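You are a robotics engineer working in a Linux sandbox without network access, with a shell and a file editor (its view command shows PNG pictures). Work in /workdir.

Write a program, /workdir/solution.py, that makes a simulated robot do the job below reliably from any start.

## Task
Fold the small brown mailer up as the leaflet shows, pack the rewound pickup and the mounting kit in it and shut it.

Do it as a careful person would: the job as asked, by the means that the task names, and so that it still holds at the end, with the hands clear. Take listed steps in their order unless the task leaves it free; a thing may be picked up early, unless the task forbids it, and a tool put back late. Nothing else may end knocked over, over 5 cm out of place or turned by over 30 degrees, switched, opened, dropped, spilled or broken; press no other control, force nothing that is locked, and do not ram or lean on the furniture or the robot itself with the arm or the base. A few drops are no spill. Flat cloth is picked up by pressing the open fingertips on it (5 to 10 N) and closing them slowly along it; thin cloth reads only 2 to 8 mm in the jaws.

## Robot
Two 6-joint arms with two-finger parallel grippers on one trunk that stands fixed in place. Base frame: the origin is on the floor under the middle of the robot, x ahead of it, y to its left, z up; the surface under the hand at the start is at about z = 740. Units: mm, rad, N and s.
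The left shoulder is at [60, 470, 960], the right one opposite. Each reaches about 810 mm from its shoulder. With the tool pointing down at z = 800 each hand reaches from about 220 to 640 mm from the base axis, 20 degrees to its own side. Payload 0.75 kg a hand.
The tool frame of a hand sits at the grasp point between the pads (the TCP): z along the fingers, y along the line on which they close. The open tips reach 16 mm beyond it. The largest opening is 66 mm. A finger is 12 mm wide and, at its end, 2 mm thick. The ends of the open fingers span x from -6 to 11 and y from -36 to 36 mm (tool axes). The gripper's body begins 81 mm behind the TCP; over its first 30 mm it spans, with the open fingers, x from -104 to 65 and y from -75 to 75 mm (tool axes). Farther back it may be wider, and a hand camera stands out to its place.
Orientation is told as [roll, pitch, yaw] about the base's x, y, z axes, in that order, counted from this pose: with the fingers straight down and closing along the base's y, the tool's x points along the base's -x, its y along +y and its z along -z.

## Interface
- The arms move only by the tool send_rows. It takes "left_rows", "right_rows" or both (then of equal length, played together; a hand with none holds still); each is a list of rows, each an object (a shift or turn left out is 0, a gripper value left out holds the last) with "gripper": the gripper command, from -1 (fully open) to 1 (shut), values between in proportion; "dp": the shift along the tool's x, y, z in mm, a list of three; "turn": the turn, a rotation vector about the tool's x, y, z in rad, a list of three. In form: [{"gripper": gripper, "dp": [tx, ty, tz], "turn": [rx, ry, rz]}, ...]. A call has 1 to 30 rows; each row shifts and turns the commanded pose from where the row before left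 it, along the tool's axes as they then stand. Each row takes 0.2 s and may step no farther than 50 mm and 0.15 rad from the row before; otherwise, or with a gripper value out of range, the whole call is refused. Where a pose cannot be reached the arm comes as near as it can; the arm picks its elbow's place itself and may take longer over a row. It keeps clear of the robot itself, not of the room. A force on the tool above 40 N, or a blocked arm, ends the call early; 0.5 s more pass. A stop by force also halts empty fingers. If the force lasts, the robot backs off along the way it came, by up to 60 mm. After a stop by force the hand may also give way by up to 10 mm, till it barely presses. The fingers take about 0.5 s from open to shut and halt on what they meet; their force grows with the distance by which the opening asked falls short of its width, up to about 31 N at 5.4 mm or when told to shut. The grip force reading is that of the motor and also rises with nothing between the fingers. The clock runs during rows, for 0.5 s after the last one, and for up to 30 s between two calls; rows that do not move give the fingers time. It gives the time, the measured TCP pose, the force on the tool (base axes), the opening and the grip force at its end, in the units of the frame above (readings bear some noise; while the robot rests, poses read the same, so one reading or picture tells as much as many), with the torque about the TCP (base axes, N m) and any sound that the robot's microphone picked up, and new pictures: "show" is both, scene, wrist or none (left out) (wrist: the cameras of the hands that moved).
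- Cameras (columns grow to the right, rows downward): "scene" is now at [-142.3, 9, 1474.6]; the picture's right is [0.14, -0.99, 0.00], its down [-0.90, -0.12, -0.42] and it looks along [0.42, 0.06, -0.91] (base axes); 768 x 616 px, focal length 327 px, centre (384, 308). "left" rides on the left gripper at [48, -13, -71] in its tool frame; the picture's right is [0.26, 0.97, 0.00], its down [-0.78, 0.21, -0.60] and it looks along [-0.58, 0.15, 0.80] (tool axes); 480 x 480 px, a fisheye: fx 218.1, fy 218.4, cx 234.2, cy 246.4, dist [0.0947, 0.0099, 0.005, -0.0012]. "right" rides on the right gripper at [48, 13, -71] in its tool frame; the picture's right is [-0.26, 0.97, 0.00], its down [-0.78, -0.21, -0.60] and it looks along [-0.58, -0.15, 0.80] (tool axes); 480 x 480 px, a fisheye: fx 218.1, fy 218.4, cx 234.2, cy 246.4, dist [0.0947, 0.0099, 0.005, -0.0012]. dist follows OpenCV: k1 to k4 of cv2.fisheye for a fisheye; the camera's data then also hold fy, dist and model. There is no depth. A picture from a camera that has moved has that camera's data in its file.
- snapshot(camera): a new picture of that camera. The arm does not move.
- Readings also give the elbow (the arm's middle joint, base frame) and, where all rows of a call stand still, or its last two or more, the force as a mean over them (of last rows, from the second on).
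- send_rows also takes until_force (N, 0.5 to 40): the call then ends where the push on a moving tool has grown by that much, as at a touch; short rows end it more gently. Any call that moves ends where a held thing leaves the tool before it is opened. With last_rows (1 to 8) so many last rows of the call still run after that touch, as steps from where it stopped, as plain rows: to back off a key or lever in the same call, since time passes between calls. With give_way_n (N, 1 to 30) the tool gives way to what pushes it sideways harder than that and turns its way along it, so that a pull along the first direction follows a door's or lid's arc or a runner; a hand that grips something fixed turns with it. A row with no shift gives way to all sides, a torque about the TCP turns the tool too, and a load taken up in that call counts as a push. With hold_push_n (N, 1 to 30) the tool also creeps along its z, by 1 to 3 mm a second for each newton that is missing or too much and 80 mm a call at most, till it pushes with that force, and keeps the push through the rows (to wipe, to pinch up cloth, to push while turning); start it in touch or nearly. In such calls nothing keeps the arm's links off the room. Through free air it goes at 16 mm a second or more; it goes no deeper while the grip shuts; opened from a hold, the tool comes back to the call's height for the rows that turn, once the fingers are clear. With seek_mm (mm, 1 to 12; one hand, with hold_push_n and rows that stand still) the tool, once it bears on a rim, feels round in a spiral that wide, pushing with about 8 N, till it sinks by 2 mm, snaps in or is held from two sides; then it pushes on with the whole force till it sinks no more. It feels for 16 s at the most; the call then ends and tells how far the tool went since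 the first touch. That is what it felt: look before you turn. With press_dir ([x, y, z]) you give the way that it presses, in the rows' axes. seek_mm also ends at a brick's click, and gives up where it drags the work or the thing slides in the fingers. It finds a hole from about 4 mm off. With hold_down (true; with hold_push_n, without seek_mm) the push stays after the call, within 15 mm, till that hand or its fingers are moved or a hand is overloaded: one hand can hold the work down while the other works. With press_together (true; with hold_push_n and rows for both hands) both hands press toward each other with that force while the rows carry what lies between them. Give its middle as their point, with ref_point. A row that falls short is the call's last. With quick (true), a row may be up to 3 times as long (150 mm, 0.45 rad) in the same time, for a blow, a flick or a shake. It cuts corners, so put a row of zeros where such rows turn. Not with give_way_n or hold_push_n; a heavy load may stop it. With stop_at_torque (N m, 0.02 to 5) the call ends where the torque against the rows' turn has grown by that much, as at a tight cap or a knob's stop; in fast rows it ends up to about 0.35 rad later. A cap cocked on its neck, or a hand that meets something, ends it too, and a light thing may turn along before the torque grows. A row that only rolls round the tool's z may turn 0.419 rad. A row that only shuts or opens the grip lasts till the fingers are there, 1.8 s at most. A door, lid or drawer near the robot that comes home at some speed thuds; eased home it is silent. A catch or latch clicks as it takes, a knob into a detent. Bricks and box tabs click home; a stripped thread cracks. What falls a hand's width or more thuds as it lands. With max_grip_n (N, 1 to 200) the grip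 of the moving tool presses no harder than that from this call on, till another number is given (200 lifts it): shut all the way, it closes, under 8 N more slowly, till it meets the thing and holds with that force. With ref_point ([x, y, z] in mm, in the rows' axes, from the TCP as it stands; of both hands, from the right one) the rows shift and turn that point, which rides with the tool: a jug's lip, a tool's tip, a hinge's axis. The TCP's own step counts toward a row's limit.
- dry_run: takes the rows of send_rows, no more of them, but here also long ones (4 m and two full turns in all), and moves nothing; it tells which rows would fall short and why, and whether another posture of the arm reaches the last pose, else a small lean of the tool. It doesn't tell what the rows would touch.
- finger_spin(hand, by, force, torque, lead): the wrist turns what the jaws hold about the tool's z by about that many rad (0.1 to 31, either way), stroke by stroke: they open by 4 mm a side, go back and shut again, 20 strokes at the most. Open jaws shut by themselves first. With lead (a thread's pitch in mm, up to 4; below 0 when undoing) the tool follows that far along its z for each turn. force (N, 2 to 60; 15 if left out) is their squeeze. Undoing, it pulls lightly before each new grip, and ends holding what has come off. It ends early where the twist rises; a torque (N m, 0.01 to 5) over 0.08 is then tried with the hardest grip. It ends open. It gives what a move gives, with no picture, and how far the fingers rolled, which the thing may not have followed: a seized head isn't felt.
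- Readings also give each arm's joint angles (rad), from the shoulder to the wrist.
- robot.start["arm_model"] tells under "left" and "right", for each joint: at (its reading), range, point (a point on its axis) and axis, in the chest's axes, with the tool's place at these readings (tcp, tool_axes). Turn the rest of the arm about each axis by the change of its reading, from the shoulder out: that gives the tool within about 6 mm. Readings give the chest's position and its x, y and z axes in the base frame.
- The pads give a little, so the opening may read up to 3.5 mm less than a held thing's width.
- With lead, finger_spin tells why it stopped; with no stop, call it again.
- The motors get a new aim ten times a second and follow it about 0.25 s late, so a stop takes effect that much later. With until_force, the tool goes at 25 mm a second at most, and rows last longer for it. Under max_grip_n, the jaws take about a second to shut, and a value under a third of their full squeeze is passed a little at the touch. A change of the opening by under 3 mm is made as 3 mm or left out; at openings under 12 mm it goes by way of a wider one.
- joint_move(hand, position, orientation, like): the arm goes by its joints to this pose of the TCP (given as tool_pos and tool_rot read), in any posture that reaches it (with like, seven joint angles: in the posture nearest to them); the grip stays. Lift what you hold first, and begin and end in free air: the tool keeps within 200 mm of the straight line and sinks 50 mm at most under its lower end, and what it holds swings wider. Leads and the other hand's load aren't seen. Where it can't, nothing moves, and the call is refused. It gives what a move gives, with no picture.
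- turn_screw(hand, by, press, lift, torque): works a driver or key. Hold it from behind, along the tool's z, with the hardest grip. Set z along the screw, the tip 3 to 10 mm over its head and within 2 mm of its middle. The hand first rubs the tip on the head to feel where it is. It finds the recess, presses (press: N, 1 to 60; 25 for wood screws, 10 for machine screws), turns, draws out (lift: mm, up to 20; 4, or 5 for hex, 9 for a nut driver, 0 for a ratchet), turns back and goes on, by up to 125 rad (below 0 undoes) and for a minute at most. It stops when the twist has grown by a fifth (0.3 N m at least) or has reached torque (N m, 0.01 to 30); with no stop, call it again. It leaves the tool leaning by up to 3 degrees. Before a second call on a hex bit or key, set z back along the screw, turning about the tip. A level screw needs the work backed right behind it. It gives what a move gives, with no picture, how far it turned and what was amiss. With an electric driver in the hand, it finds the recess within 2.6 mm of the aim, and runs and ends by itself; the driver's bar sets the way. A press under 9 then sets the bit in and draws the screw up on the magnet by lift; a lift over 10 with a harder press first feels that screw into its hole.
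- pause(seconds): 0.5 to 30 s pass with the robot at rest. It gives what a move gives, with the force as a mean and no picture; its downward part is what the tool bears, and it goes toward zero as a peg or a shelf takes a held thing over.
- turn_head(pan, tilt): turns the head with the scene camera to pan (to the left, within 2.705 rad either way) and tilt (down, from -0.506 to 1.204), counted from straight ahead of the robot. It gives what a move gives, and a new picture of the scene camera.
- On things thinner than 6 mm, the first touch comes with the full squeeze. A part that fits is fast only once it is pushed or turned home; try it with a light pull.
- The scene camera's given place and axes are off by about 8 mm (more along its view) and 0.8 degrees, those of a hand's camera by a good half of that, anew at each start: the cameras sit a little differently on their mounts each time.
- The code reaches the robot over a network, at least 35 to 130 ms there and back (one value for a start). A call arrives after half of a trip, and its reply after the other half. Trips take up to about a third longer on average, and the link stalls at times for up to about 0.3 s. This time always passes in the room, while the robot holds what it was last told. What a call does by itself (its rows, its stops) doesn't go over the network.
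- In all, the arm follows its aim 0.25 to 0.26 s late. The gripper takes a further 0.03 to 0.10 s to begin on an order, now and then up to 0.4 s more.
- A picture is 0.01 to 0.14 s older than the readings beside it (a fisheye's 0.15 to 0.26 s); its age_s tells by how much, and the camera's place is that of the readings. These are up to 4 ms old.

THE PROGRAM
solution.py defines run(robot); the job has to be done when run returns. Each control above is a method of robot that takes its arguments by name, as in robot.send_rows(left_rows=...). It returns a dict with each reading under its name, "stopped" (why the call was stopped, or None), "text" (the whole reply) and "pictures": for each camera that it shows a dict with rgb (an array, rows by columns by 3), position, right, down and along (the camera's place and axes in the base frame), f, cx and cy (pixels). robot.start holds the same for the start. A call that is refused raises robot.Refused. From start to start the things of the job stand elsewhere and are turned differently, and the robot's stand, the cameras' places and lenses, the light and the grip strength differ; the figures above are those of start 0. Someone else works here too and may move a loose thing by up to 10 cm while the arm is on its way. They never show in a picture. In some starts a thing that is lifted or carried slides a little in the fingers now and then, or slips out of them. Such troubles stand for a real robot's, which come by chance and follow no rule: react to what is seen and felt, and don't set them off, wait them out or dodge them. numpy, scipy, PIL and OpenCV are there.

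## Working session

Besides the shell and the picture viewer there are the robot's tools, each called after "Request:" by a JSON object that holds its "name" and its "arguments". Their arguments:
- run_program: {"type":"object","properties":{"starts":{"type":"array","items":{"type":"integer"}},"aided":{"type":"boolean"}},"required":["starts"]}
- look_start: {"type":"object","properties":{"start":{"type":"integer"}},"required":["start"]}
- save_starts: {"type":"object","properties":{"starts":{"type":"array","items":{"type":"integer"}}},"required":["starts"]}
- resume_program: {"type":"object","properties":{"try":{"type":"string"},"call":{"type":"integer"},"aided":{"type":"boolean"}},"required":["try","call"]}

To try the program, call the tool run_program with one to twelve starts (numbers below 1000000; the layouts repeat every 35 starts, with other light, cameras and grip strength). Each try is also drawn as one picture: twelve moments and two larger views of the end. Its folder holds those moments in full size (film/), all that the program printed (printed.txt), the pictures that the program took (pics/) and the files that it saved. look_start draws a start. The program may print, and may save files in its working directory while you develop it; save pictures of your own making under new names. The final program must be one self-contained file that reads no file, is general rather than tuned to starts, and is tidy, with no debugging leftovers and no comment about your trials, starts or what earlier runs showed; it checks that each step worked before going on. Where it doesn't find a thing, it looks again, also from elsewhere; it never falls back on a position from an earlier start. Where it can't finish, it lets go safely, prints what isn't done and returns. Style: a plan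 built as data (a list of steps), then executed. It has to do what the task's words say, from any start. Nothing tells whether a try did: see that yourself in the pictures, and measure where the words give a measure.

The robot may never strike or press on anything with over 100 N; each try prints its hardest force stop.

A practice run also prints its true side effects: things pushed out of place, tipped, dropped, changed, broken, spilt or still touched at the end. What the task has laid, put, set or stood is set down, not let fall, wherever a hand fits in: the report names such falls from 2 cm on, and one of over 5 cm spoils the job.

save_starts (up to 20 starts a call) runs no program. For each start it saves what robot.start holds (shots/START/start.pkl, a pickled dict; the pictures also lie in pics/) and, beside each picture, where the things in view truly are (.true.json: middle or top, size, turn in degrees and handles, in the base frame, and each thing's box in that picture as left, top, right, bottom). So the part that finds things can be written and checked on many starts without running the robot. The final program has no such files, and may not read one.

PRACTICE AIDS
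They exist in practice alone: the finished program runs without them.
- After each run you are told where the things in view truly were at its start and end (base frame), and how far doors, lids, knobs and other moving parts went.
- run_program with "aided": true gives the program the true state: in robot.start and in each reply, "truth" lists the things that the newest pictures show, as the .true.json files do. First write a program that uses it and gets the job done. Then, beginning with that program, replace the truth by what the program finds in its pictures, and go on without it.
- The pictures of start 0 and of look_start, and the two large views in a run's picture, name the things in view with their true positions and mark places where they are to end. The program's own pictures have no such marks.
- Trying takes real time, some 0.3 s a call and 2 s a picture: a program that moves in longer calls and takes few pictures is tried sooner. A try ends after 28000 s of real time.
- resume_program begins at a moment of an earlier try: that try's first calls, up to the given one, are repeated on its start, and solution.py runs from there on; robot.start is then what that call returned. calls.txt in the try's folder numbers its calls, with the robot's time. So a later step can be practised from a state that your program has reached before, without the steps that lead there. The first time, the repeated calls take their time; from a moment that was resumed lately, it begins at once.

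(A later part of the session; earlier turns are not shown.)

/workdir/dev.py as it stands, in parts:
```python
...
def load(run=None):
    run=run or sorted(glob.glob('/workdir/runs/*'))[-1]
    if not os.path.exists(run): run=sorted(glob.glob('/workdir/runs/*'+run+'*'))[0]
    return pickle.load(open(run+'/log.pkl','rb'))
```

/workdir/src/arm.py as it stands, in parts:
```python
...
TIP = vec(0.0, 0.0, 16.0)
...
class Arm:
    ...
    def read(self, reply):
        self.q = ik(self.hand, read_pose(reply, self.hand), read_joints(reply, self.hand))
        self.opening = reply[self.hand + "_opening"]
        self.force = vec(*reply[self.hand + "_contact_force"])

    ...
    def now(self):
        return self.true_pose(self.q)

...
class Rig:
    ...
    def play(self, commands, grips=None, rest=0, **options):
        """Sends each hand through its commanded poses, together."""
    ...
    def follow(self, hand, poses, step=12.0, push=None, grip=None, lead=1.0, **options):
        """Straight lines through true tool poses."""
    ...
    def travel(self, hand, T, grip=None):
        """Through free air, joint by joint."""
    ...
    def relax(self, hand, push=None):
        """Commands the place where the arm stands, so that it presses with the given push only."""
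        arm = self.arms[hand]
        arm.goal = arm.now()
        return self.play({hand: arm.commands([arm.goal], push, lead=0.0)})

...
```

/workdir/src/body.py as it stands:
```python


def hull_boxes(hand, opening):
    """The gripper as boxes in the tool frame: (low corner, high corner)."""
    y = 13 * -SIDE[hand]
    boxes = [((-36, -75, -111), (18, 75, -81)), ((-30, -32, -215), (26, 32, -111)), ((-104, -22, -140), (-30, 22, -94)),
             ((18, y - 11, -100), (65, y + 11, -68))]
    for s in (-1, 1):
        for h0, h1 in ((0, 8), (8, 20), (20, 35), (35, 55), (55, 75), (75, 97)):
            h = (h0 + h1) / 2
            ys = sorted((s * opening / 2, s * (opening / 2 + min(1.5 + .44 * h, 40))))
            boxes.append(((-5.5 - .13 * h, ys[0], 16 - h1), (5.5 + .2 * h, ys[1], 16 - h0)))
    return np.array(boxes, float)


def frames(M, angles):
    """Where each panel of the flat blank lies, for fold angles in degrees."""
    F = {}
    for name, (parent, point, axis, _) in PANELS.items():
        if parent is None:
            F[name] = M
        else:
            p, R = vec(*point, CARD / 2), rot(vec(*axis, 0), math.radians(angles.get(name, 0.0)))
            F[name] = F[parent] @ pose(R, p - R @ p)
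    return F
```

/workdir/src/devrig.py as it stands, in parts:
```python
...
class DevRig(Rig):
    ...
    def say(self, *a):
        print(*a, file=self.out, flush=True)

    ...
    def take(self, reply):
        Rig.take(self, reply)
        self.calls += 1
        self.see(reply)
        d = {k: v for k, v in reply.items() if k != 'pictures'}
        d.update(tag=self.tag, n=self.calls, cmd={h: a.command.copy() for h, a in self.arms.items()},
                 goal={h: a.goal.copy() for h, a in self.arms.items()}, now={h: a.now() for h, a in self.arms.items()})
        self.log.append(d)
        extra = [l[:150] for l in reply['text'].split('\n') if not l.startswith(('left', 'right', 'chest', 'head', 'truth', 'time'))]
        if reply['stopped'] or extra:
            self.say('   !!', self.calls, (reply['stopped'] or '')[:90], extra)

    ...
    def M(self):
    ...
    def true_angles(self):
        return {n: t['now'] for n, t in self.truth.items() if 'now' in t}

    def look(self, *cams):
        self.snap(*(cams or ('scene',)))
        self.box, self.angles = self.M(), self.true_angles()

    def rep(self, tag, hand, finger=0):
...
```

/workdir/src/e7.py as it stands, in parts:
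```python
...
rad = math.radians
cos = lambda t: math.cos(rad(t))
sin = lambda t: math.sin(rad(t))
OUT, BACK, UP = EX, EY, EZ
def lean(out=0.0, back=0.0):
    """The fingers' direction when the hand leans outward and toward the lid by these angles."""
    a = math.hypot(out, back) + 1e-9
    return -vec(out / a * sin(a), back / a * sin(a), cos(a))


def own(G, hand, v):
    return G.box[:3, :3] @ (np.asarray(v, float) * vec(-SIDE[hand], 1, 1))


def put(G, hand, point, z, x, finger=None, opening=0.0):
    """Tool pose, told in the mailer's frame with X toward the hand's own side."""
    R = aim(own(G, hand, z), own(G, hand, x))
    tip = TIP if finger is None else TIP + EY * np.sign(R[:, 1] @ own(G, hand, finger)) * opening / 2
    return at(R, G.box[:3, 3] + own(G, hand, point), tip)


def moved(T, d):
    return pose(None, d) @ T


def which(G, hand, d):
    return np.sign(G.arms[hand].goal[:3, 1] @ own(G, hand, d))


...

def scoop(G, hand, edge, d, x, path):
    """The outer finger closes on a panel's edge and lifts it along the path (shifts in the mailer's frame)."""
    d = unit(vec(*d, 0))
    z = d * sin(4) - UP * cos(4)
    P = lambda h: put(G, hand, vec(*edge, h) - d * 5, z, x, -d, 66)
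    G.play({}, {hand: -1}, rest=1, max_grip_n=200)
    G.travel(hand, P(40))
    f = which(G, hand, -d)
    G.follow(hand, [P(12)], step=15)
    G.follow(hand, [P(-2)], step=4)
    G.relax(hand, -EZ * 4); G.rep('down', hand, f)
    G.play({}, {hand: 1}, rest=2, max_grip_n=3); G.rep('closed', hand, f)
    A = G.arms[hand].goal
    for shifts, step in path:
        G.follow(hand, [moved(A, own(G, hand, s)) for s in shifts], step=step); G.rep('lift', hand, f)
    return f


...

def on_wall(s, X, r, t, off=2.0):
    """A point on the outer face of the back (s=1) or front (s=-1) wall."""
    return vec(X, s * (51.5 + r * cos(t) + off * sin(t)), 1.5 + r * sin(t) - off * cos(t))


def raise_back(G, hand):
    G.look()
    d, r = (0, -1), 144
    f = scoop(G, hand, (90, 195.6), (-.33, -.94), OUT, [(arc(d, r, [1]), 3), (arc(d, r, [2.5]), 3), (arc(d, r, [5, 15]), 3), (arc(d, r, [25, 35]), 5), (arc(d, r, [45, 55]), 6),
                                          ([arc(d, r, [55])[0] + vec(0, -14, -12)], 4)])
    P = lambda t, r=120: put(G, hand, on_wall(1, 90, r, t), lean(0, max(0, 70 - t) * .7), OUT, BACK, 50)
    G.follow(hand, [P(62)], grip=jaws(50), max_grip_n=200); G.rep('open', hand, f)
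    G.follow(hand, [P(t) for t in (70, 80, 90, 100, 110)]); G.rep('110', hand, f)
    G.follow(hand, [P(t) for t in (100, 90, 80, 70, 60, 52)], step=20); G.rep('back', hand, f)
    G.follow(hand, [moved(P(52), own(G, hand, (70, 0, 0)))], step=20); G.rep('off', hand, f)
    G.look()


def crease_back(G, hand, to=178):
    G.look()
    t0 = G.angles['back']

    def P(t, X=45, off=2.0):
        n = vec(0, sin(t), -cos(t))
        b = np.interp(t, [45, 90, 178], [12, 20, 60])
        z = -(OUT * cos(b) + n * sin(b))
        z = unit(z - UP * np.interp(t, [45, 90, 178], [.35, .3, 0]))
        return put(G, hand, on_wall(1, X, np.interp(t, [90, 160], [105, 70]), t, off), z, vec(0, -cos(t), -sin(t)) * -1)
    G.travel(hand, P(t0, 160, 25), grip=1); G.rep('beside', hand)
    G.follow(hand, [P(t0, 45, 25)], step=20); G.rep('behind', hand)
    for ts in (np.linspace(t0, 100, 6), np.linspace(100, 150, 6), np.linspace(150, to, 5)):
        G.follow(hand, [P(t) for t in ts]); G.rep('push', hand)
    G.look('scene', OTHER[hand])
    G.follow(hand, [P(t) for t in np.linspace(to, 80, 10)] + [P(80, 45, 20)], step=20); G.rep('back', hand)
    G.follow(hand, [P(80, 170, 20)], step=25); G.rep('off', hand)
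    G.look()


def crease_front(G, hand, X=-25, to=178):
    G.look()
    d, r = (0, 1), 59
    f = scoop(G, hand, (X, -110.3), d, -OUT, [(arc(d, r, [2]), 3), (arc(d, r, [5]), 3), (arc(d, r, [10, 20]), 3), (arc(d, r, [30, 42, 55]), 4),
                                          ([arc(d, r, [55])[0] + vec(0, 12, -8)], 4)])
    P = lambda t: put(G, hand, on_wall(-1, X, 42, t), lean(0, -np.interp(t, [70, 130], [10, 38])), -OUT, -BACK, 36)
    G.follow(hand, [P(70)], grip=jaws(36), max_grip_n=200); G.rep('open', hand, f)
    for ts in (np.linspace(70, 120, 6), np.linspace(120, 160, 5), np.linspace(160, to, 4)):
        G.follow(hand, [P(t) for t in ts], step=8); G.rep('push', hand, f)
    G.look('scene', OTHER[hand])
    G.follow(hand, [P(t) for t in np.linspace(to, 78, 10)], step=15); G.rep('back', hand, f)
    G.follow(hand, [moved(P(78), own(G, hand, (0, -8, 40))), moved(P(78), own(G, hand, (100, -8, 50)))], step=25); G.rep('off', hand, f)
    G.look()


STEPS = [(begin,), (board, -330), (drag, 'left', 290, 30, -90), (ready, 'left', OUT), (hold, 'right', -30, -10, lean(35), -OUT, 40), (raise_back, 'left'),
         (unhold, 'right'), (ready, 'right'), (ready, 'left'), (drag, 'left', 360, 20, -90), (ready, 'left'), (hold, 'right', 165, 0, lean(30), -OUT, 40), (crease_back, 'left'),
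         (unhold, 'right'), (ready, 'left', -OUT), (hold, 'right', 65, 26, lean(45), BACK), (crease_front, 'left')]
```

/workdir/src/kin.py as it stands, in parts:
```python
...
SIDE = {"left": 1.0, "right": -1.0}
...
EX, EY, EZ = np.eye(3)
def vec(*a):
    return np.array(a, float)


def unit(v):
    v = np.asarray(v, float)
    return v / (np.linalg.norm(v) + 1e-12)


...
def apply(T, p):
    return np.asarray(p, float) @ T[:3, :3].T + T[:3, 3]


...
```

```bash
cd /workdir && cat $(ls -d runs/* | tail -1)/out.txt
```

```text
-- 0 begin [] from call 0 t 0.0
-- 1 board [-330] from call 3 t 3.8
  7 slide   r at 398 63 6 err -3 -2 0 F -8 12 1 op 66 |  | 302 68 -88  
[[412.0, -306.0, 756.0, 126.0], [346.0, -354.0, 756.0, 126.0]]
-- 2 drag ['left', 290, 30, -90] from call 9 t 12.4
 15 slide   l at -17 -15 0 err -8 7 -1 F -16 -1 18 op 66 |  | 297 41 -88  base/-0 PLATE17
 21 slide   l at -19 -14 1 err -4 4 -0 F -15 -4 16 op 65 |  | 294 36 -88  base/+0 PLATE17
-- 3 ready ['left', array([1., 0., 0.])] from call 22 t 30.7
-- 4 hold ['right', -30, -10, array([-0.57357644, -0.        , -0.81915204]), array([-1., -0., -0.]), 40] from call 23 t 33.9
 26 hold    r at -34 -9 3 err 1 -0 -1 F -20 12 15 op 40 |  | 292 35 -88  base/-0
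-- 5 raise_back ['left'] from call 26 t 39.4
 32 down    l at -93 201 -1 err 0 -0 -0 F 1 0 4 op 66 |  | 292 34 -88  lw/-0
 33 closed  l at -97 195 0 err -3 5 -0 F -2 2 1 op 40 |  | 291 33 -88  lw/+0
 34 lift    l at -97 195 4 err -3 5 1 F -0 4 -7 op 40 |  | 291 33 -88  lw/+0
 35 lift    l at -97 194 9 err -3 6 2 F 3 9 -7 op 36 | back=3 | 291 33 -88  lw/+0
 36 lift    l at -96 164 36 err -3 -1 -2 F 5 8 -7 op 0 | back=0 | 290 32 -88  
 37 lift    l at -95 145 84 err -1 1 -0 F 12 14 -5 op 0 |  | 290 32 -88  
 38 lift    l at -95 110 119 err -1 1 0 F 12 13 -5 op 0 |  | 290 32 -88  
 39 lift    l at -95 96 107 err -0 2 0 F 12 14 -3 op 0 |  | 290 32 -88  
 40 open    l at -93 113 107 err -1 1 0 F -12 -10 0 op 50 |  | 290 32 -88  
 41 110     l at -92 17 116 err 0 2 1 F 12 9 -3 op 50 |  | 290 32 -88  
 42 back    l at -93 129 97 err -1 -0 2 F -11 -12 0 op 50 |  | 290 32 -88  
 43 off     l at -161 130 96 err 0 1 1 F 11 14 -3 op 50 |  | 290 32 -88  
-- 6 unhold ['right'] from call 44 t 72.1
-- 7 ready ['right'] from call 45 t 74.0
-- 8 ready ['left'] from call 47 t 82.0
-- 9 drag ['left', 360, 20, -90] from call 48 t 85.3
 53 slide   l at -17 -10 1 err 3 -11 -0 F -11 -15 16 op 66 |  | 343 21 -90  base/+0
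 59 slide   l at -20 -13 1 err 0 -9 -0 F -13 -14 17 op 66 |  | 348 20 -91  base/+0
-- 10 ready ['left'] from call 60 t 98.5
-- 11 hold ['right', 165, 0, array([-0.5      , -0.       , -0.8660254]), array([-1., -0., -0.]), 40] from call 61 t 100.4
 65 hold    r at 164 -6 3 err 0 0 -0 F -13 14 16 op 40 |  | 349 20 -91  ri/-0
-- 12 crease_back ['left'] from call 65 t 116.2
   !! 68 stopped in row 30 (left hand): the arm was blocked (hand on something outside); the comman ['stops so far: 1', 'stopped in row 30 (left hand): the arm was blocked (hand on something outside); the commanded pose is now the measured one']
 68 beside  l at -134 138 59 err 0 0 0 F 1 8 -1 op 0 |  | 349 18 -91  TABLE1
   !! 69 stopped in row 13 (left hand): the force on the tool passed its limit at 40 N (the reading ['stops so far: 2, the hardest at 40 N', 'stopped in row 13 (left hand): the force on the tool passed its limit at 40 N (the readings are from after the stop); the commanded pose is now the me']
 69 behind  l at -86 184 59 err 0 0 0 F 5 9 -3 op 0 |  | 349 19 -91  TABLE-9
   !! 70  ['stops so far: 2, the hardest at 40 N']
 70 push    l at -47 38 110 err -0 2 10 F 6 14 -8 op 0 |  | 349 19 -91  
   !! 71  ['stops so far: 2, the hardest at 40 N']
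 71 push    l at -48 -9 49 err -2 4 8 F 8 11 -7 op 0 |  | 349 19 -91  
   !! 72  ['stops so far: 2, the hardest at 40 N']
 72 push    l at -47 -14 14 err -1 5 8 F 8 9 -9 op 0 |  | 349 19 -91  
   !! 75  ['stops so far: 2, the hardest at 40 N']
 75 back    l at -46 92 113 err -1 2 12 F -4 -14 5 op 0 |  | 349 19 -91  
   !! 76  ['stops so far: 2, the hardest at 40 N']
 76 off     l at -171 92 112 err -1 2 10 F 4 14 -9 op 0 |  | 349 19 -91  
-- 13 unhold ['right'] from call 77 t 151.0
   !! 78  ['stops so far: 2, the hardest at 40 N']
-- 14 ready ['left', array([-1., -0., -0.])] from call 78 t 152.8
   !! 79  ['stops so far: 2, the hardest at 40 N']
-- 15 hold ['right', 65, 26, array([-0.70710678, -0.        , -0.70710678]), array([0., 1., 0.])] from call 79 t 155.6
   !! 80  ['stops so far: 2, the hardest at 40 N']
   !! 81  ['stops so far: 2, the hardest at 40 N']
   !! 82  ['stops so far: 2, the hardest at 40 N']
 82 hold    r at 66 30 2 err 4 0 -7 F -13 10 10 op 0 |  | 349 18 -91  base/+0
-- 16 crease_front ['left'] from call 82 t 161.3
   !! 84  ['stops so far: 2, the hardest at 40 N']
   !! 85  ['stops so far: 2, the hardest at 40 N']
   !! 86  ['stops so far: 2, the hardest at 40 N']
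   !! 87  ['stops so far: 2, the hardest at 40 N']
   !! 88  ['stops so far: 2, the hardest at 40 N']
 88 down    l at 21 -106 3 err -3 4 -1 F 11 5 -3 op 66 |  | 349 17 -91  front/+0 PLATE19
   !! 89  ['stops so far: 2, the hardest at 40 N']
 89 closed  l at 19 -73 6 err -5 3 -1 F 6 4 -2 op 0 |  | 348 17 -91  PLATE19
   !! 90  ['stops so far: 2, the hardest at 40 N']
 90 lift    l at 24 -73 16 err 1 4 7 F 0 1 -7 op 0 |  | 348 17 -91  PLATE19
   !! 91  ['stops so far: 2, the hardest at 40 N']
 91 lift    l at 25 -71 21 err 2 5 8 F 4 0 -7 op 0 |  | 348 17 -91  PLATE20
   !! 92  ['stops so far: 2, the hardest at 40 N']
 92 lift    l at 25 -68 36 err 1 5 8 F 1 0 -7 op 0 |  | 348 17 -91  
   !! 93  ['stops so far: 2, the hardest at 40 N']
 93 lift    l at 24 -47 65 err 0 5 9 F -6 -4 -4 op 0 |  | 348 17 -91  
   !! 94  ['stops so far: 2, the hardest at 40 N']
 94 lift    l at 23 -35 55 err -0 5 7 F -14 -8 3 op 0 |  | 348 17 -91  HAND/cam13
   !! 95  ['stops so far: 2, the hardest at 40 N']
 95 open    l at 24 -63 46 err 0 4 6 F 18 8 -5 op 36 |  | 348 17 -91  
   !! 96  ['stops so far: 2, the hardest at 40 N']
 96 push    l at 22 -42 51 err -1 -9 10 F 16 7 -5 op 36 |  | 348 17 -91  
   !! 97  ['stops so far: 2, the hardest at 40 N']
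 97 push    l at 22 -41 51 err -1 -27 30 F 11 4 -5 op 36 |  | 348 17 -91  
   !! 98  ['stops so far: 2, the hardest at 40 N']
 98 push    l at 27 -40 53 err 4 -29 44 F -5 -3 1 op 36 |  | 348 17 -91  
   !! 101  ['stops so far: 2, the hardest at 40 N']
101 back    l at 24 -85 102 err -1 -22 56 F -16 -8 0 op 36 |  | 348 17 -91  
   !! 102  ['stops so far: 2, the hardest at 40 N']
102 off     l at -76 -75 152 err -1 -5 56 F 13 8 -1 op 36 |  | 348 17 -91  
```

```bash
cd /workdir
python3 - <<'E'
exec(open('dev.py').read())
def show(run,a,b):
  L=load(run)
  for d in L:
    if 'now' in d and 'left_opening' in d and a<=d['n']<=b:
        tr={t['name'][19:]:t for t in d.get('truth') or []}
        print(d['n'],d['time'],d['now']['left'][:3,3],d['cmd']['left'][:3,3]-d['left_tool_pos'],d['left_opening'],d['left_gripper_force'],d['left_contact_force'],{k:t['now'] for k,t in tr.items() if abs(t.get('now',0))>.15})
show('015',30,36); show('012',7,13); show('012',35,41)
E
cat runs/010*/out.txt runs/011*/out.txt | cut -c1-190 | head -60
```

```text
30 43.2 [458.38 131.34 771.18] [1.29 0.7  1.79] 65.9 0.2 [1.7, -2.6, 4.2] {}
31 44.7 [458.05 132.82 757.23] [ 1.69 -0.81  1.75] 65.9 0.0 [1.1, -2.4, 7.2] {}
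32 45.5 [458.05 132.72 757.03] [ 3.04 -2.18  8.94] 65.9 0.1 [0.2, -1.4, 3.7] {}
33 52.0 [462.67 136.28 757.09] [-1.56 -5.68  8.94] 40.3 4.5 [1.6, 2.5, 0.6] {'left lid wing': -0.4, 'lid': 0.2}
34 52.8 [462.85 136.2  760.79] [  2.83 -11.88  26.61] 39.6 2.3 [3.8, 0.5, -7.4] {'left lid wing': 0.2, 'back wall': 1.4, 'lid': 0.7}
35 54.4 [463.9  136.22 765.48] [  1.63 -11.71  25.73] 35.6 2.8 [9.3, -2.2, -7.4] {'left lid wing': 0.9, 'back wall': 2.6, 'lid': 1.7}
36 57.3 [451.72 135.09 792.41] [ 5.57 -7.31 26.43] 0.0 0.1 [8.1, -4.5, -6.8] {'left lid wing': 1.4}
  4   6.4 touch        r goal [40. 20.  2.] now [37.6 20.4  7.5] F [11. -6. 13.] op 0.0 {} [303.0, 70.0, 742.0] -88.0 0
  5   7.2 hold         r goal [37.6 20.4  7.5] now [38.5 20.1  7.1] F [-12.   6.   9.] op 0.0 {} [303.0, 70.0, 741.0] -88.0 0
--- -126 78 4 1.5 4
  8  11.1 down 0.1     l goal [-130.   78.   -2.] now [-129.7   77.8   -0.9] F [-1.  1. 10.] op 65.9 {} [303.0, 69.0, 741.0] -88.0 0
  9  11.8 relax 0.0    l goal [-129.7   77.8   -0.9] now [-129.6   77.7   -1. ] F [2. 1. 2.] op 65.9 {} [303.0, 69.0, 741.0] -88.0 0
 10  18.4 closed 1.7   l goal [-119.5   77.7   -0.2] now [-123.3   78.3   -0.7] F [0. 3. 4.] op 45.4 {} [303.0, 68.0, 741.0] -88.0 0
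 12  20.5 lift 0.1     l goal [-113.5   78.     3.7] now [-116.6   77.7    3.7] F [ 2.  2. -6.] op 25.9 {} [303.0, 68.0, 741.0] -89.0 0
 13  21.5 lift 0.2     l goal [-105.8   78.     7.2] now [-105.9   79.     8.1] F [-0.  0. -9.] op 11.2 {} [303.0, 68.0, 741.0] -89.0 0
 15  22.9 away 4.7     l goal [-118.4   78.    71.6] now [-117.5   79.3   71.6] F [ 0. -1. -7.] op 0.0 {} [303.0, 68.0, 741.0] -89.0 0
--- -126 -75 4 3 4
 18  27.9 down 0.1     l goal [-130.  -75.   -2.] now [-132.   -76.3    5.6] F [-8. -4.  5.] op 65.9 {} [303.0, 68.0, 741.0] -89.0 0
 19  28.7 relax 0.0    l goal [-132.   -76.3    5.6] now [-136.4  -79.3    6. ] F [-0. -0. -8.] op 65.9 {} [303.0, 68.0, 741.0] -89.0 0
 20  34.4 closed 24.1  l goal [-99.1 -76.3   7.7] now [-102.1  -78.    10.3] F [-0.  0. -7.] op 0.0 {} [303.0, 67.0, 741.0] -89.0 0
 22  35.8 away 24.4    l goal [-108.1  -75.    72.3] now [-106.2  -74.    82.4] F [ 0. -1. -8.] op 0.0 {} [303.0, 67.0, 741.0] -89.0 0
--- -120.3 170 4 2 8
 25  40.6 down 0.1     l goal [-124.3  170.    -2. ] now [-123.1  173.2   11. ] F [ 1. -0.  5.] op 65.9 {} [303.0, 67.0, 741.0] -89.0 0
 26  41.4 relax 0.1    l goal [-123.1  173.2   11. ] now [-125.6  169.4    9.9] F [ 6.  6. -3.] op 65.9 {} [303.0, 67.0, 741.0] -89.0 0
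 27  47.0 closed 0.0   l goal [-90.2 173.3  13.5] now [-93.4 167.6  12.4] F [ 1.  1. -2.] op 0.0 {} [303.0, 67.0, 741.0] -89.0 0
 29  48.2 away 0.0     l goal [-102.4  170.    72.3] now [-100.1  172.3   83.3] F [ 0. -0. -7.] op 0.0 {} [303.0, 67.0, 741.0] -89.0 0
--- -205.7 -25 4 2 4
 32  52.9 down 0.0     l goal [-209.7  -25.    -2. ] now [-208.8  -25.7    7.9] F [2. 2. 6.] op 65.9 {} [303.0, 67.0, 741.0] -89.0 0
 33  53.7 relax 0.1    l goal [-208.8  -25.7    7.9] now [-211.6  -29.    10.3] F [  2.   1. -10.] op 65.9 {} [303.0, 67.0, 741.0] -89.0 0
 34  59.5 closed 0.1   l goal [-175.9  -25.7   10.2] now [-178.5  -27.9   14.5] F [ 5.  4. -6.] op 0.0 {} [302.0, 67.0, 741.0] -89.0 0
 36  60.7 away 0.1     l goal [-187.8  -25.    72.3] now [-185.7  -23.    81.9] F [ 0. -1. -9.] op 0.0 {} [302.0, 67.0, 741.0] -89.0 0
  4   6.4 touch        r goal [40. 40.  2.] now [38.  40.8  7.4] F [11. -7. 12.] op 0.0 {} [303.0, 70.0, 741.0] -88.0 0
  5   7.2 hold         r goal [38.  40.8  7.4] now [39.3 40.3  6.9] F [-14.   9.  12.] op 0.0 {} [303.0, 69.0, 742.0] -88.0 0
--- -126 78 4 3 4
  8  10.9 down 0.1     l goal [-130.   78.   -2.] now [-129.    78.4   -0.8] F [-3. -1.  9.] op 65.9 {} [302.0, 68.0, 741.0] -88.0 0
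  9  11.6 relax 0.0    l goal [-129.    78.4   -0.8] now [-129.    78.4   -0.9] F [-1. -2.  3.] op 65.9 {} [302.0, 68.0, 741.0] -88.0 0
 10  17.6 closed 1.0   l goal [-1.191e+02  7.840e+01 -1.000e-01] now [-124.    78.9   -0.8] F [-0.  4.  5.] op 46.1 {} [302.0, 67.0, 741.0] -88.0 0
 12  18.9 lift 3.1     l goal [-118.    78.4    2. ] now [-123.2   79.    -0.3] F [-2.  4. -9.] op 43.9 {'lbe': 1.3} [302.0, 67.0, 741.0] -88.0 0
 13  19.7 lift 2.4     l goal [-118.    78.4    4. ] now [-123.1   78.9    0.9] F [-5.  1. -9.] op 43.9 {'lbe': 2.7} [302.0, 67.0, 741.0] -88.0 0
 14  20.5 lift 2.9     l goal [-118.2   78.4    7. ] now [-122.5   79.6    3.7] F [-2.  4. -9.] op 44.3 {'lbe': 6.2} [302.0, 67.0, 741.0] -88.0 0
 15  21.4 lift 2.2     l goal [-118.    78.4   11. ] now [-122.1   79.7    8.2] F [-2.  2. -9.] op 43.9 {'lbe': 11.6} [302.0, 67.0, 741.0] -89.0 0
 16  22.9 lift 2.7     l goal [-116.2   78.4   16.1] now [-120.4   79.9   13.9] F [-2.  3. -8.] op 40.3 {'lbe': 18.5} [302.0, 67.0, 741.0] -89.0 0
 18  25.0 away 0.1     l goal [-116.9   78.    51.7] now [-117.8   76.7   50.8] F [ 9.  9. -6.] op 17.6 {'lbe': 3.6} [302.0, 67.0, 741.0] -89.0 0
--- -126 78 4 3 4
 21  29.7 down 0.0     l goal [-130.   78.   -2.] now [-130.8   77.5   -0.8] F [-0.  2. 12.] op 65.9 {'lbe': 3.6} [302.0, 67.0, 741.0] -89.0 0
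 22  30.5 relax 0.1    l goal [-130.8   77.5   -0.8] now [-130.7   77.4   -0.9] F [2. 2. 4.] op 65.9 {'lbe': 3.6} [302.0, 67.0, 741.0] -89.0 0
 23  36.4 closed 2.7   l goal [-119.8   77.4   -0. ] now [-123.6   77.4   -0.8] F [-6. -4.  4.] op 43.9 {'lbe': 3.6} [302.0, 66.0, 741.0] -89.0 0
 25  37.4 lift 4.4     l goal [-119.4   77.4    2. ] now [-123.4   77.2    0.4] F [-10.  -2.  -8.] op 43.2 {'lbe': 5.6} [302.0, 66.0, 741.0] -89.0 0
 26  38.1 lift 3.5     l goal [-118.7   77.4    4.1] now [-122.7   78.1    1.9] F [ 1.  8. -7.] op 41.8 {'lbe': 7.4} [303.0, 66.0, 741.0] -89.0 0
 27  38.9 lift 2.5     l goal [-118.5   77.4    7.1] now [-122.3   78.3    6. ] F [-1.  5. -8.] op 41.4 {'lbe': 12.3} [303.0, 66.0, 741.0] -89.0 0
 28  40.4 lift 4.3     l goal [-117.    77.4   11.2] now [-121.    78.8   10. ] F [-2.  3. -8.] op 38.2 {'lbe': 17.4} [303.0, 66.0, 741.0] -89.0 0
 29  41.9 lift 2.4     l goal [-115.    77.4   16.3] now [-119.3   78.9   15.3] F [-3.  3. -8.] op 34.2 {'lbe': 24.1} [303.0, 66.0, 741.0] -89.0 0
 31  43.5 away 0.1     l goal [-116.9   78.    51.7] now [-117.8   77.8   50.5] F [ 9.  8. -6.] op 17.6 {'lbe': 7.5} [303.0, 66.0, 741.0] -89.0 0
--- -120.3 170 4 5 8
 34  47.5 down 0.0     l goal [-124.3  170.    -2. ] now [-122.3  172.    -0.6] F [1. 2. 7.] op 65.9 {'lbe': 7.5} [303.0, 66.0, 741.0] -89.0 0
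 35  48.3 relax 0.0    l goal [-122.3  172.    -0.6] now [-122.6  172.1   -0.6] F [4. 6. 8.] op 65.9 {'lbe': 7.5} [303.0, 66.0, 741.0] -89.0 0
 36  54.7 closed 5.1   l goal [-112.6  172.     0.2] now [-122.1  172.4   -1.1] F [-4.  2. 13.] op 46.4 {'lbe': 7.5} [303.0, 66.0, 741.0] -89.0 0
 38  56.1 lift 0.0     l goal [-106.5  172.     2.7] now [-103.5  173.5    3.8] F [-2. -1. -3.] op 34.2 {'lbe': 7.5} [303.0, 66.0, 741.0] -90.0 0
 39  57.1 lift 0.0     l goal [-99.  172.    5.3] now [-99.2 173.    4.8] F [10. 14. -8.] op 19.1 {'lbe': 7.5} [303.0, 66.0, 741.0] -90.0 0
 40  57.8 lift 0.1     l goal [-92.7 172.    8.8] now [-93.7 170.3   7.4] F [ 4.  4. -7.] op 6.5 {'lbe': 7.5} [303.0, 66.0, 741.0] -90.0 0
 41  58.8 lift 16.7    l goal [-89.5 172.   13. ] now [-90.1 171.7  12.5] F [ 7. 10. -8.] op 0.0 {'lbe': 7.5} [303.0, 66.0, 741.0] -90.0 0
 43  59.8 away 17.0    l goal [-102.4  170.    52.3] now [-101.   170.7   52.8] F [10. 13. -6.] op 0.0 {'lbe': 7.5} [303.0, 66.0, 741.0] -90.0 0
--- -205.7 25 4 2 4
 46  64.1 down 0.0     l goal [-209.7   25.    -2. ] now [-2.113e+02  2.270e+01 -2.000e-01] F [-3. -5. 16.] op 65.9 {'lbe': 7.5} [303.0, 66.0, 741.0] -90.0 0
 47  64.9 relax 0.1    l goal [-2.113e+02  2.270e+01 -2.000e-01] now [-211.3   22.7   -0.3] F [-0. -1.  1.] op 65.9 {'lbe': 7.5} [303.0, 66.0, 741.0] -90.0 0
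 48  70.8 closed 0.5   l goal [-203.8   22.7    0.3] now [-206.7   22.4   -0.4] F [-2.  2.  2.] op 50.8 {'lbe': 7.5} [303.0, 66.0, 741.0] -90.0 0
 50  72.2 lift 3.5     l goal [-202.    22.8    2.4] now [-2.061e+02  2.260e+01  2.000e-01] F [-3.  4. -9.] op 47.2 {'low': 0.4, 'lbe': 7.5} [303.0, 66.0, 741.0] -90.0 0Traceback (most recent call last):
  File "<stdin>", line 8, in <module>
  File "<stdin>", line 5, in show
KeyError: 'n'
```

```bash
cd /workdir && python3 - <<'E'
s=open('src/devrig.py').read()
s=s.replace("'truth', 'time'))]","'truth', 'time', 'stop'))]")
open('src/devrig.py','w').write(s)
s=open('src/e7.py').read()
s=s[:s.index('STEPS =')]
open('src/e7.py','w').write(s)
E
cat > src/e8.py <<'E'


def probe(G, hand, panel, edge, d, x, swing, r, force=3, top=30, dz=2, tilt=4, more=0.0, down=4):
    G.look()
    d = unit(vec(*d, 0))
    a = G.arms[hand]
    z = d * sin(tilt) - UP * cos(tilt)
    P = lambda h: put(G, hand, vec(*edge, h) - d * 5, z, x, -d, 66)
    G.play({}, {hand: -1}, rest=1, max_grip_n=200)
    G.travel(hand, P(40))
    f = which(G, hand, -d)
    G.follow(hand, [P(12)], step=15)
    G.follow(hand, [P(-2)], step=4)
    G.relax(hand, -EZ * down)
    D = own(G, hand, d)
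    def state():
        E = apply(frames(G.M(), G.true_angles())[panel], vec(*edge, 0) * vec(-SIDE[hand], 1, 1))
        t = apply(a.now(), TIP + EY * f * a.opening / 2)
        return '%.0f:%.1f/%.1f/%.1f' % (t[2] - 740, E[2] - t[2], (t - E) @ D, G.reply[hand + '_gripper_force'])
    out = [state()]
    G.play({}, {hand: 1}, rest=2, max_grip_n=force)
    out.append(state())
    A = a.goal
    for h in np.arange(dz, top + .1, dz):
        G.follow(hand, [moved(A, own(G, hand, vec(*swing, 0) * (r - math.sqrt(r * r - h * h) + more * min(1, h / 4)) + UP * h))], step=3)
        out.append(state())
        if a.opening < 8:
            break
    G.say(' '.join(out))
    G.rep('end', hand, f)
    G.play({}, {hand: -1}, rest=1, max_grip_n=200)
    G.follow(hand, [moved(a.goal, EZ * 30 - D * 10)]); G.rep('open', hand, f)


STEPS = [(begin,), (board, -330), (drag, 'left', 290, 30, -90), (ready, 'left', OUT), (hold, 'right', -30, -10, lean(35), -OUT, 40),
         (probe, 'left', 'left wing', (90, 195.6), (-.33, -.94), OUT, (0, -1), 144, 3, 30),
         (probe, 'left', 'left wing', (90, 195.6), (-.33, -.94), OUT, (0, -1), 144, 2, 30),
         (probe, 'left', 'left inner', (205.7, 22), (-1, 0), BACK, (-1, 0), 122, 3, 30),
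         (probe, 'left', 'left inner', (205.7, 22), (-1, 0), BACK, (-1, 0), 122, 5, 30),
         (probe, 'left', 'left inner', (205.7, 22), (-1, 0), BACK, (-1, 0), 122, 8, 30),
         ]
E
./mk -r 015 26 kin.py cam.py model.py body.py arm.py devrig.py e7.py e8.py
```

```text
(no output)
```

Request:
{"name": "resume_program", "arguments": {"try": "015_start7", "call": 26, "aided": true}}

```text
start 7: the program ran to its end; ended at 163 s after 106 calls; force stops 0; side effects: parcel goods was pushed out of place; pickup mailer is still touched; picture: runs/016_start7/film.png
truly, at the start (base frame, mm): small brown mailer middle [302.0, 68.0, 741.0], turned -88.0 degrees; rewound pickup middle [410.0, -174.0, 756.0], turned 130.0 degrees; small brown mailer inside top [306.0, 68.0, 743.0], turned -88.0 degrees; mounting kit middle [347.0, -226.0, 756.0], turned 130.0 degrees; small brown mailer back wall middle [383.0, 71.0, 741.0], turned to -0.0 degrees (shut 90.0, open 0.0); small brown mailer left back ear middle [378.0, 173.0, 741.0], turned to 0.0 degrees (shut 90.0, open 0.0); small brown mailer left outer wall middle [298.0, 181.0, 741.0], turned to -0.0 degrees (shut 90.0, open 0.0); small brown mailer front wall middle [222.0, 65.0, 741.0], turned to 0.0 degrees (shut 90.0, open 0.0); small brown mailer left wall top middle [297.0, 214.0, 741.0], turned to -0.0 degrees (shut 90.0, open 0.0); small brown mailer left front ear middle [219.0, 168.0, 741.0], turned to -0.0 degrees (shut 90.0, open 0.0); small brown mailer lid middle [463.0, 74.0, 741.0], turned to -0.0 degrees (shut 90.0, open 0.0); small brown mailer right back ear middle [385.0, -31.0, 741.0], turned to 0.0 degrees (shut 90.0, open 0.0); small brown mailer left lid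 wing middle [459.0, 167.0, 741.0], turned to 0.0 degrees (shut 90.0, open 0.0); small brown mailer left inner wall middle [296.0, 246.0, 741.0], turned to -0.0 degrees (shut 90.0, open 0.0); small brown mailer right outer wall middle [306.0, -45.0, 741.0], turned to -0.0 degrees (shut 90.0, open 0.0); small brown mailer right front ear middle [226.0, -37.0, 741.0], turned to -0.0 degrees (shut 90.0, open 0.0)
truly, at the end (base frame, mm): small brown mailer middle [289.0, 30.0, 741.0], turned -87.0 degrees; rewound pickup middle [412.0, -306.0, 756.0], turned 126.0 degrees; small brown mailer inside top [293.0, 31.0, 743.0], turned -87.0 degrees; mounting kit middle [346.0, -354.0, 756.0], turned 126.0 degrees; small brown mailer left inner wall middle [280.0, 208.0, 742.0], turned to 0.4 degrees (shut 90.0, open 0.0); small brown mailer left wall top middle [282.0, 176.0, 742.0], turned to -0.0 degrees (shut 90.0, open 0.0); small brown mailer front wall middle [208.0, 27.0, 742.0], turned to 0.1 degrees (shut 90.0, open 0.0); small brown mailer left outer wall middle [283.0, 143.0, 742.0], turned to 0.0 degrees (shut 90.0, open 0.0); small brown mailer back wall middle [370.0, 34.0, 742.0], turned to 0.3 degrees (shut 90.0, open 0.0); small brown mailer left front ear middle [204.0, 129.0, 742.0], turned to 0.0 degrees (shut 90.0, open 0.0); small brown mailer left back ear middle [363.0, 137.0, 742.0], turned to 0.0 degrees (shut 90.0, open 0.0); small brown mailer right outer wall middle [294.0, -82.0, 742.0], turned to 0.1 degrees (shut 90.0, open 0.0); small brown mailer right front ear middle [214.0, -76.0, 742.0], turned to 0.0 degrees (shut 90.0, open 0.0); small brown mailer right back ear middle [373.0, -68.0, 742.0], turned to 0.0 degrees (shut 90.0, open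 0.0); small brown mailer right wall top middle [296.0, -115.0, 742.0], turned to 0.0 degrees (shut 90.0, open 0.0); small brown mailer lid middle [449.0, 38.0, 742.0], turned to -0.4 degrees (shut 90.0, open 0.0)
truly, parts that move: small brown mailer back wall turns from 90 (shut) to 0 (open) degrees: -0 at the start, -0 to 8.7 on the way, 0.3 at the end; small brown mailer left back ear turns from 90 (shut) to 0 (open) degrees: 0 at the start, 0 to 0 on the way, 0 at the end; small brown mailer left outer wall turns from 90 (shut) to 0 (open) degrees: -0 at the start, -0 to 5.7 on the way, 0 at the end; small brown mailer front wall turns from 90 (shut) to 0 (open) degrees: 0 at the start, 0 to 0.1 on the way, 0.1 at the end; small brown mailer left wall top turns from 90 (shut) to 0 (open) degrees: -0 at the start, -0.5 to 15.4 on the way, -0 at the end; small brown mailer left front ear turns from 90 (shut) to 0 (open) degrees: -0 at the start, -0 to -0 on the way, 0 at the end; small brown mailer lid turns from 90 (shut) to 0 (open) degrees: -0 at the start, -0.5 to 7 on the way, -0.4 at the end; small brown mailer right back ear turns from 90 (shut) to 0 (open) degrees: 0 at the start, 0 to 0.1 on the way, 0 at the end
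```

```bash
cd /workdir && ls runs | tail -2; sed -n 24,28p runs/015_start7/calls.txt | cut -c1-150; cat $(ls -d runs/* | tail -1)/out.txt
```

```text
015_start7
016_start7
24 36.5 s send_rows
25 38.5 s send_rows
26 39.4 s send_rows
27 39.5 s snapshot
28 40.5 s send_rows
-- 5 probe ['left', 'left wing', (90, 195.6), (-0.33, -0.94), array([1., 0., 0.]), (0, -1), 144, 3, 30] from call 26 t 39.4
-1:1.0/-6.2/0.0 0:0.5/-1.5/3.5 4:0.9/-1.7/3.4 5:0.8/-1.1/2.9 7:0.7/-1.2/2.5 9:0.7/-1.6/1.4 12:0.5/-1.1/2.6 13:0.9/-1.1/2.0 16:0.5/-1.3/2.2 18:0.8/-1.2/2.1 20:0.7/-1.0/1.8 22:0.6/-0.9/2.4 23:0.5/-0.9/2.0 26:0.6/-0.7/1.9 28:0.4/-0.8/1.9 30:0.4/-0.8/1.5 32:0.6/-0.7/3.2
 48 end     l at -95 191 32 err -4 6 2 F 11 18 -7 op 34 | back=9 lw=4 lid=7 | 290 32 -87  lw/+0
 50 open    l at -95 212 60 err -0 1 1 F 0 -0 -7 op 66 | back=0 lw=1 lid=-0 | 290 32 -87  
-- 6 probe ['left', 'left wing', (90, 195.6), (-0.33, -0.94), array([1., 0., 0.]), (0, -1), 144, 2, 30] from call 50 t 65.8
-0:0.8/-6.8/0.1 -1:0.8/-2.0/1.8 2:1.1/-1.6/0.5 7:1.4/-1.3/1.7 8:1.2/-1.4/2.9 11:1.1/-1.4/1.3 15:1.0/-1.0/2.5 16:0.4/-1.3/2.7 16:0.2/-1.2/1.9 19:0.8/-1.1/1.6 20:0.7/-1.1/3.5 22:0.8/-0.9/1.7 26:0.6/-1.0/2.9 27:0.6/-1.0/1.9 29:0.5/-1.0/2.0 31:0.7/-1.1/1.8 33:0.2/-0.9/2.8
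 72 end     l at -94 192 33 err -3 5 1 F 7 14 -7 op 38 | back=9 lid=7 | 289 32 -87  lw/+0
 74 open    l at -95 210 61 err -1 1 0 F 1 -0 -8 op 66 | back=0 lid=-0 | 289 32 -87  
-- 7 probe ['left', 'left inner', (205.7, 22), (-1, 0), array([0., 1., 0.]), (-1, 0), 122, 3, 30] from call 74 t 92.8
-1:0.9/-5.3/0.1 -0:0.2/1.8/2.2 -0:0.5/2.1/2.7 2:0.4/1.8/2.8 4:0.7/1.9/2.5 6:0.5/1.6/2.7 8:0.7/1.9/2.9 10:0.9/1.8/2.3 12:0.7/1.9/2.4 14:0.5/1.7/1.8 17:0.7/2.1/3.0 18:0.5/2.1/3.3 20:0.8/1.9/3.5 23:0.6/1.7/2.2 24:0.6/2.0/2.8 27:0.6/2.0/2.0 29:0.6/1.9/2.0
 96 end     l at -199 22 29 err -4 -0 -1 F -5 -1 -8 op 40 | li=8 lo=6 lt=9 | 289 31 -87  li/-0
 98 open    l at -218 22 58 err -1 -0 -1 F 9 6 -6 op 66 | li=-0 lo=1 lt=-0 | 289 31 -87  
-- 8 probe ['left', 'left inner', (205.7, 22), (-1, 0), array([0., 1., 0.]), (-1, 0), 122, 5, 30] from call 98 t 122.0
-1:1.1/-5.4/0.1 -1:0.7/1.9/4.4 -0:1.0/2.3/3.7 2:0.8/1.9/3.4 3:0.8/2.0/3.2 6:0.9/2.1/3.5 7:0.8/1.9/3.2 9:1.0/2.1/3.6 12:0.9/2.1/3.0 15:0.9/2.1/3.6 16:1.0/2.2/3.7 17:0.9/2.1/3.4 19:0.8/2.2/3.2 22:1.0/2.0/3.0 24:1.0/2.2/4.7 26:1.1/2.2/4.9 30:1.1/1.9/3.5
120 end     l at -196 21 30 err -5 -0 -1 F -7 1 -7 op 32 | li=15 lt=15 | 289 31 -87  li/-0
122 open    l at -218 20 60 err -0 -2 -1 F 6 5 -7 op 66 | li=1 lt=0 | 289 31 -87  
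-- 9 probe ['left', 'left inner', (205.7, 22), (-1, 0), array([0., 1., 0.]), (-1, 0), 122, 8, 30] from call 122 t 149.9
3:-2.4/-11.8/0.0 3:-2.7/21.2/24.3 3:-2.4/19.9/24.0
130 end     l at -186 16 3 err -4 -3 -1 F 2 2 -7 op 0 |  | 289 30 -87  li/+0
132 open    l at -224 17 33 err -0 -2 -1 F 8 6 -8 op 66 |  | 289 30 -87  
```

```bash
cd /workdir
python3 - <<'E'
s=open('src/e7.py').read()
a=s.index('def scoop'); b=s.index('def on_wall')
s=s[:a]+'''def scoop(G, hand, edge, d, x, swing, r, to, force=3.5):
    """The outer finger closes on a panel's edge and lifts it along its arc by friction."""
    a, d = G.arms[hand], unit(vec(*d, 0))
    z = d * sin(4) - UP * cos(4)
    P = lambda h: put(G, hand, vec(*edge, h) - d * 5, z, x, -d, 66)
    G.play({}, {hand: -1}, rest=1, max_grip_n=200)
    G.travel(hand, P(40))
    f = which(G, hand, -d)
    G.follow(hand, [P(12)], step=15)
    G.follow(hand, [P(-2)], step=4)
    G.relax(hand, -EZ * 4); G.rep('down', hand, f)
    G.play({}, {hand: 1}, rest=2, max_grip_n=force); G.rep('closed', hand, f)
    A, s, first, ops = a.goal, 0.0, a.opening, []
    while s < r * rad(to) and a.opening > 6:
        s += min(2 + s / 12, 7)
        t = math.degrees(s / r)
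        G.follow(hand, [moved(A, own(G, hand, vec(*swing, 0) * r * (1 - cos(t)) + d * min(s * .15, 5) + UP * r * sin(t)))], step=4)
        ops.append('%.0f' % a.opening)
    G.say('      openings', *ops); G.rep('lifted', hand, f)
    assert a.opening > 6 or t > to - 12
    return f


'''+s[b:]
a=s.index('    d, r = (0, -1), 144'); b=s.index('    P = lambda t, r=120')
s=s[:a]+'''    f = scoop(G, hand, (90, 195.6), (-.33, -.94), OUT, (0, -1), 144, 52)
    G.follow(hand, [moved(G.arms[hand].goal, own(G, hand, (0, -16, -10)))], step=4); G.rep('under', hand, f)
'''+s[b:]
a=s.index('    d, r = (0, 1), 59'); b=s.index('    P = lambda t: put(G, hand, on_wall(-1')
s=s[:a]+'''    f = scoop(G, hand, (X, -110.3), (0, 1), -OUT, (0, 1), 59, 52)
    G.follow(hand, [moved(G.arms[hand].goal, own(G, hand, (0, 12, -6)))], step=4); G.rep('under', hand, f)
'''+s[b:]
s=s.replace('X=-25, to','X=30, to')
s=s.replace("    t0 = G.angles['back']\n","    t0 = G.angles['back']\n    assert t0 > 40\n")
s+='''STEPS = [(begin,), (board, -330), (drag, 'left', 290, 30, -90), (ready, 'left', OUT), (hold, 'right', -30, -10, lean(35), -OUT, 40), (raise_back, 'left'),
         (unhold, 'right'), (ready, 'right'), (ready, 'left'), (drag, 'left', 380, 20, -90), (ready, 'left'), (hold, 'right', 165, 0, lean(30), -OUT, 40), (crease_back, 'left'),
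         (unhold, 'right'), (ready, 'left', -OUT), (hold, 'right', 55, 26, lean(45), BACK), (crease_front, 'left')]
'''
open('src/e7.py','w').write(s)
E
./mk -r 015 26 kin.py cam.py model.py body.py arm.py devrig.py e7.py; printf '#!/bin/bash\ncat $(ls -d /workdir/runs/* | tail -1)/out.txt | sed -e "s/array([^)]*)/v/g" | cut -c1-${1:-200}\n' > o; chmod +x o
```

```text
(no output)
```

Request:
{"name": "resume_program", "arguments": {"try": "015_start7", "call": 26, "aided": true}}

```text
start 7: the program crashed; ended at 59 s after 15 calls; force stops 0; side effects: parcel goods was pushed out of place; pickup mailer is still touched; picture: runs/017_start7/film.png
truly, at the start (base frame, mm): small brown mailer middle [302.0, 68.0, 741.0], turned -88.0 degrees; rewound pickup middle [410.0, -174.0, 756.0], turned 130.0 degrees; small brown mailer inside top [306.0, 68.0, 743.0], turned -88.0 degrees; mounting kit middle [347.0, -226.0, 756.0], turned 130.0 degrees; small brown mailer back wall middle [383.0, 71.0, 741.0], turned to -0.0 degrees (shut 90.0, open 0.0); small brown mailer left back ear middle [378.0, 173.0, 741.0], turned to 0.0 degrees (shut 90.0, open 0.0); small brown mailer left outer wall middle [298.0, 181.0, 741.0], turned to -0.0 degrees (shut 90.0, open 0.0); small brown mailer front wall middle [222.0, 65.0, 741.0], turned to 0.0 degrees (shut 90.0, open 0.0); small brown mailer left wall top middle [297.0, 214.0, 741.0], turned to -0.0 degrees (shut 90.0, open 0.0); small brown mailer left front ear middle [219.0, 168.0, 741.0], turned to -0.0 degrees (shut 90.0, open 0.0); small brown mailer lid middle [463.0, 74.0, 741.0], turned to -0.0 degrees (shut 90.0, open 0.0); small brown mailer right back ear middle [385.0, -31.0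, 741.0], turned to 0.0 degrees (shut 90.0, open 0.0); small brown mailer left lid wing middle [459.0, 167.0, 741.0], turned to 0.0 degrees (shut 90.0, open 0.0); small brown mailer left inner wall middle [296.0, 246.0, 741.0], turned to -0.0 degrees (shut 90.0, open 0.0); small brown mailer right outer wall middle [306.0, -45.0, 741.0], turned to -0.0 degrees (shut 90.0, open 0.0); small brown mailer right front ear middle [226.0, -37.0, 741.0], turned to -0.0 degrees (shut 90.0, open 0.0)
truly, at the end (base frame, mm): small brown mailer middle [290.0, 32.0, 741.0], turned -87.0 degrees; rewound pickup middle [412.0, -306.0, 756.0], turned 126.0 degrees; small brown mailer inside top [294.0, 32.0, 743.0], turned -87.0 degrees; mounting kit middle [346.0, -354.0, 756.0], turned 126.0 degrees; small brown mailer left lid wing middle [446.0, 133.0, 742.0], turned to 1.3 degrees (shut 90.0, open 0.0); small brown mailer front wall middle [209.0, 29.0, 742.0], turned to 0.1 degrees (shut 90.0, open 0.0); small brown mailer left outer wall middle [285.0, 145.0, 742.0], turned to 0.1 degrees (shut 90.0, open 0.0); small brown mailer back wall middle [371.0, 36.0, 742.0], turned to 0.1 degrees (shut 90.0, open 0.0); small brown mailer left back ear middle [365.0, 138.0, 742.0], turned to 0.0 degrees (shut 90.0, open 0.0); small brown mailer lid middle [450.0, 39.0, 742.0], turned to -0.1 degrees (shut 90.0, open 0.0); small brown mailer left front ear middle [206.0, 131.0, 742.0], turned to 0.0 degrees (shut 90.0, open 0.0); small brown mailer tuck flap middle [526.0, 43.0, 742.0], turned to -0.0 degrees (shut 90.0, open 0.0); small brown mailer left wall top middle [284.0, 178.0, 742.0], turned to -0.0 degrees (shut 90.0, open 0.0); small brown mailer right outer wall middle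 [295.0, -81.0, 742.0], turned to 0.1 degrees (shut 90.0, open 0.0); small brown mailer right front ear middle [215.0, -74.0, 742.0], turned to 0.0 degrees (shut 90.0, open 0.0); small brown mailer right back ear middle [374.0, -66.0, 742.0], turned to 0.1 degrees (shut 90.0, open 0.0)
truly, parts that move: small brown mailer back wall turns from 90 (shut) to 0 (open) degrees: -0 at the start, -0 to 3.6 on the way, 0.1 at the end; small brown mailer left back ear turns from 90 (shut) to 0 (open) degrees: 0 at the start, 0 to 0 on the way, 0 at the end; small brown mailer left outer wall turns from 90 (shut) to 0 (open) degrees: -0 at the start, -0 to 0.1 on the way, 0.1 at the end; small brown mailer front wall turns from 90 (shut) to 0 (open) degrees: 0 at the start, 0 to 0.1 on the way, 0.1 at the end; small brown mailer left wall top turns from 90 (shut) to 0 (open) degrees: -0 at the start, -0 to -0 on the way, -0 at the end; small brown mailer left front ear turns from 90 (shut) to 0 (open) degrees: -0 at the start, -0 to -0 on the way, 0 at the end; small brown mailer lid turns from 90 (shut) to 0 (open) degrees: -0 at the start, -0.1 to 3.3 on the way, -0.1 at the end; small brown mailer right back ear turns from 90 (shut) to 0 (open) degrees: 0 at the start, 0 to 0.1 on the way, 0.1 at the end
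Traceback (most recent call last):
  File "solution.py", line 555, in run
    G.steps(STEPS)
    ~~~~~~~^^^^^^^
  File "solution.py", line 547, in steps
    f(self, *args)
    ~^^^^^^^^^^^^^
  File "solution.py", line 674, in raise_back
    f = scoop(G, hand, (90, 195.6), (-.33, -.94), OUT, (0, -1), 144, 52)
  File "solution.py", line 663, in scoop
    assert a.opening > 6 or t > to - 12
           ^^^^^^^^^^^^^^^^^^^^^^^^^^^^
AssertionError
```

```bash
cd /workdir && ./o
```

```text
-- 5 raise_back ['left'] from call 26 t 39.4
 32 down    l at -93 201 -1 err 0 -0 -0 F 0 1 3 op 66 |  | 292 34 -88  lw/-0
 33 closed  l at -97 195 0 err -3 6 -0 F -6 -2 -2 op 38 |  | 291 33 -88  lw/+0
      openings 38 38 36 33 33 29 17 0
 41 lifted  l at -92 167 22 err -1 0 -1 F 12 15 -7 op 0 |  | 290 32 -87  
```

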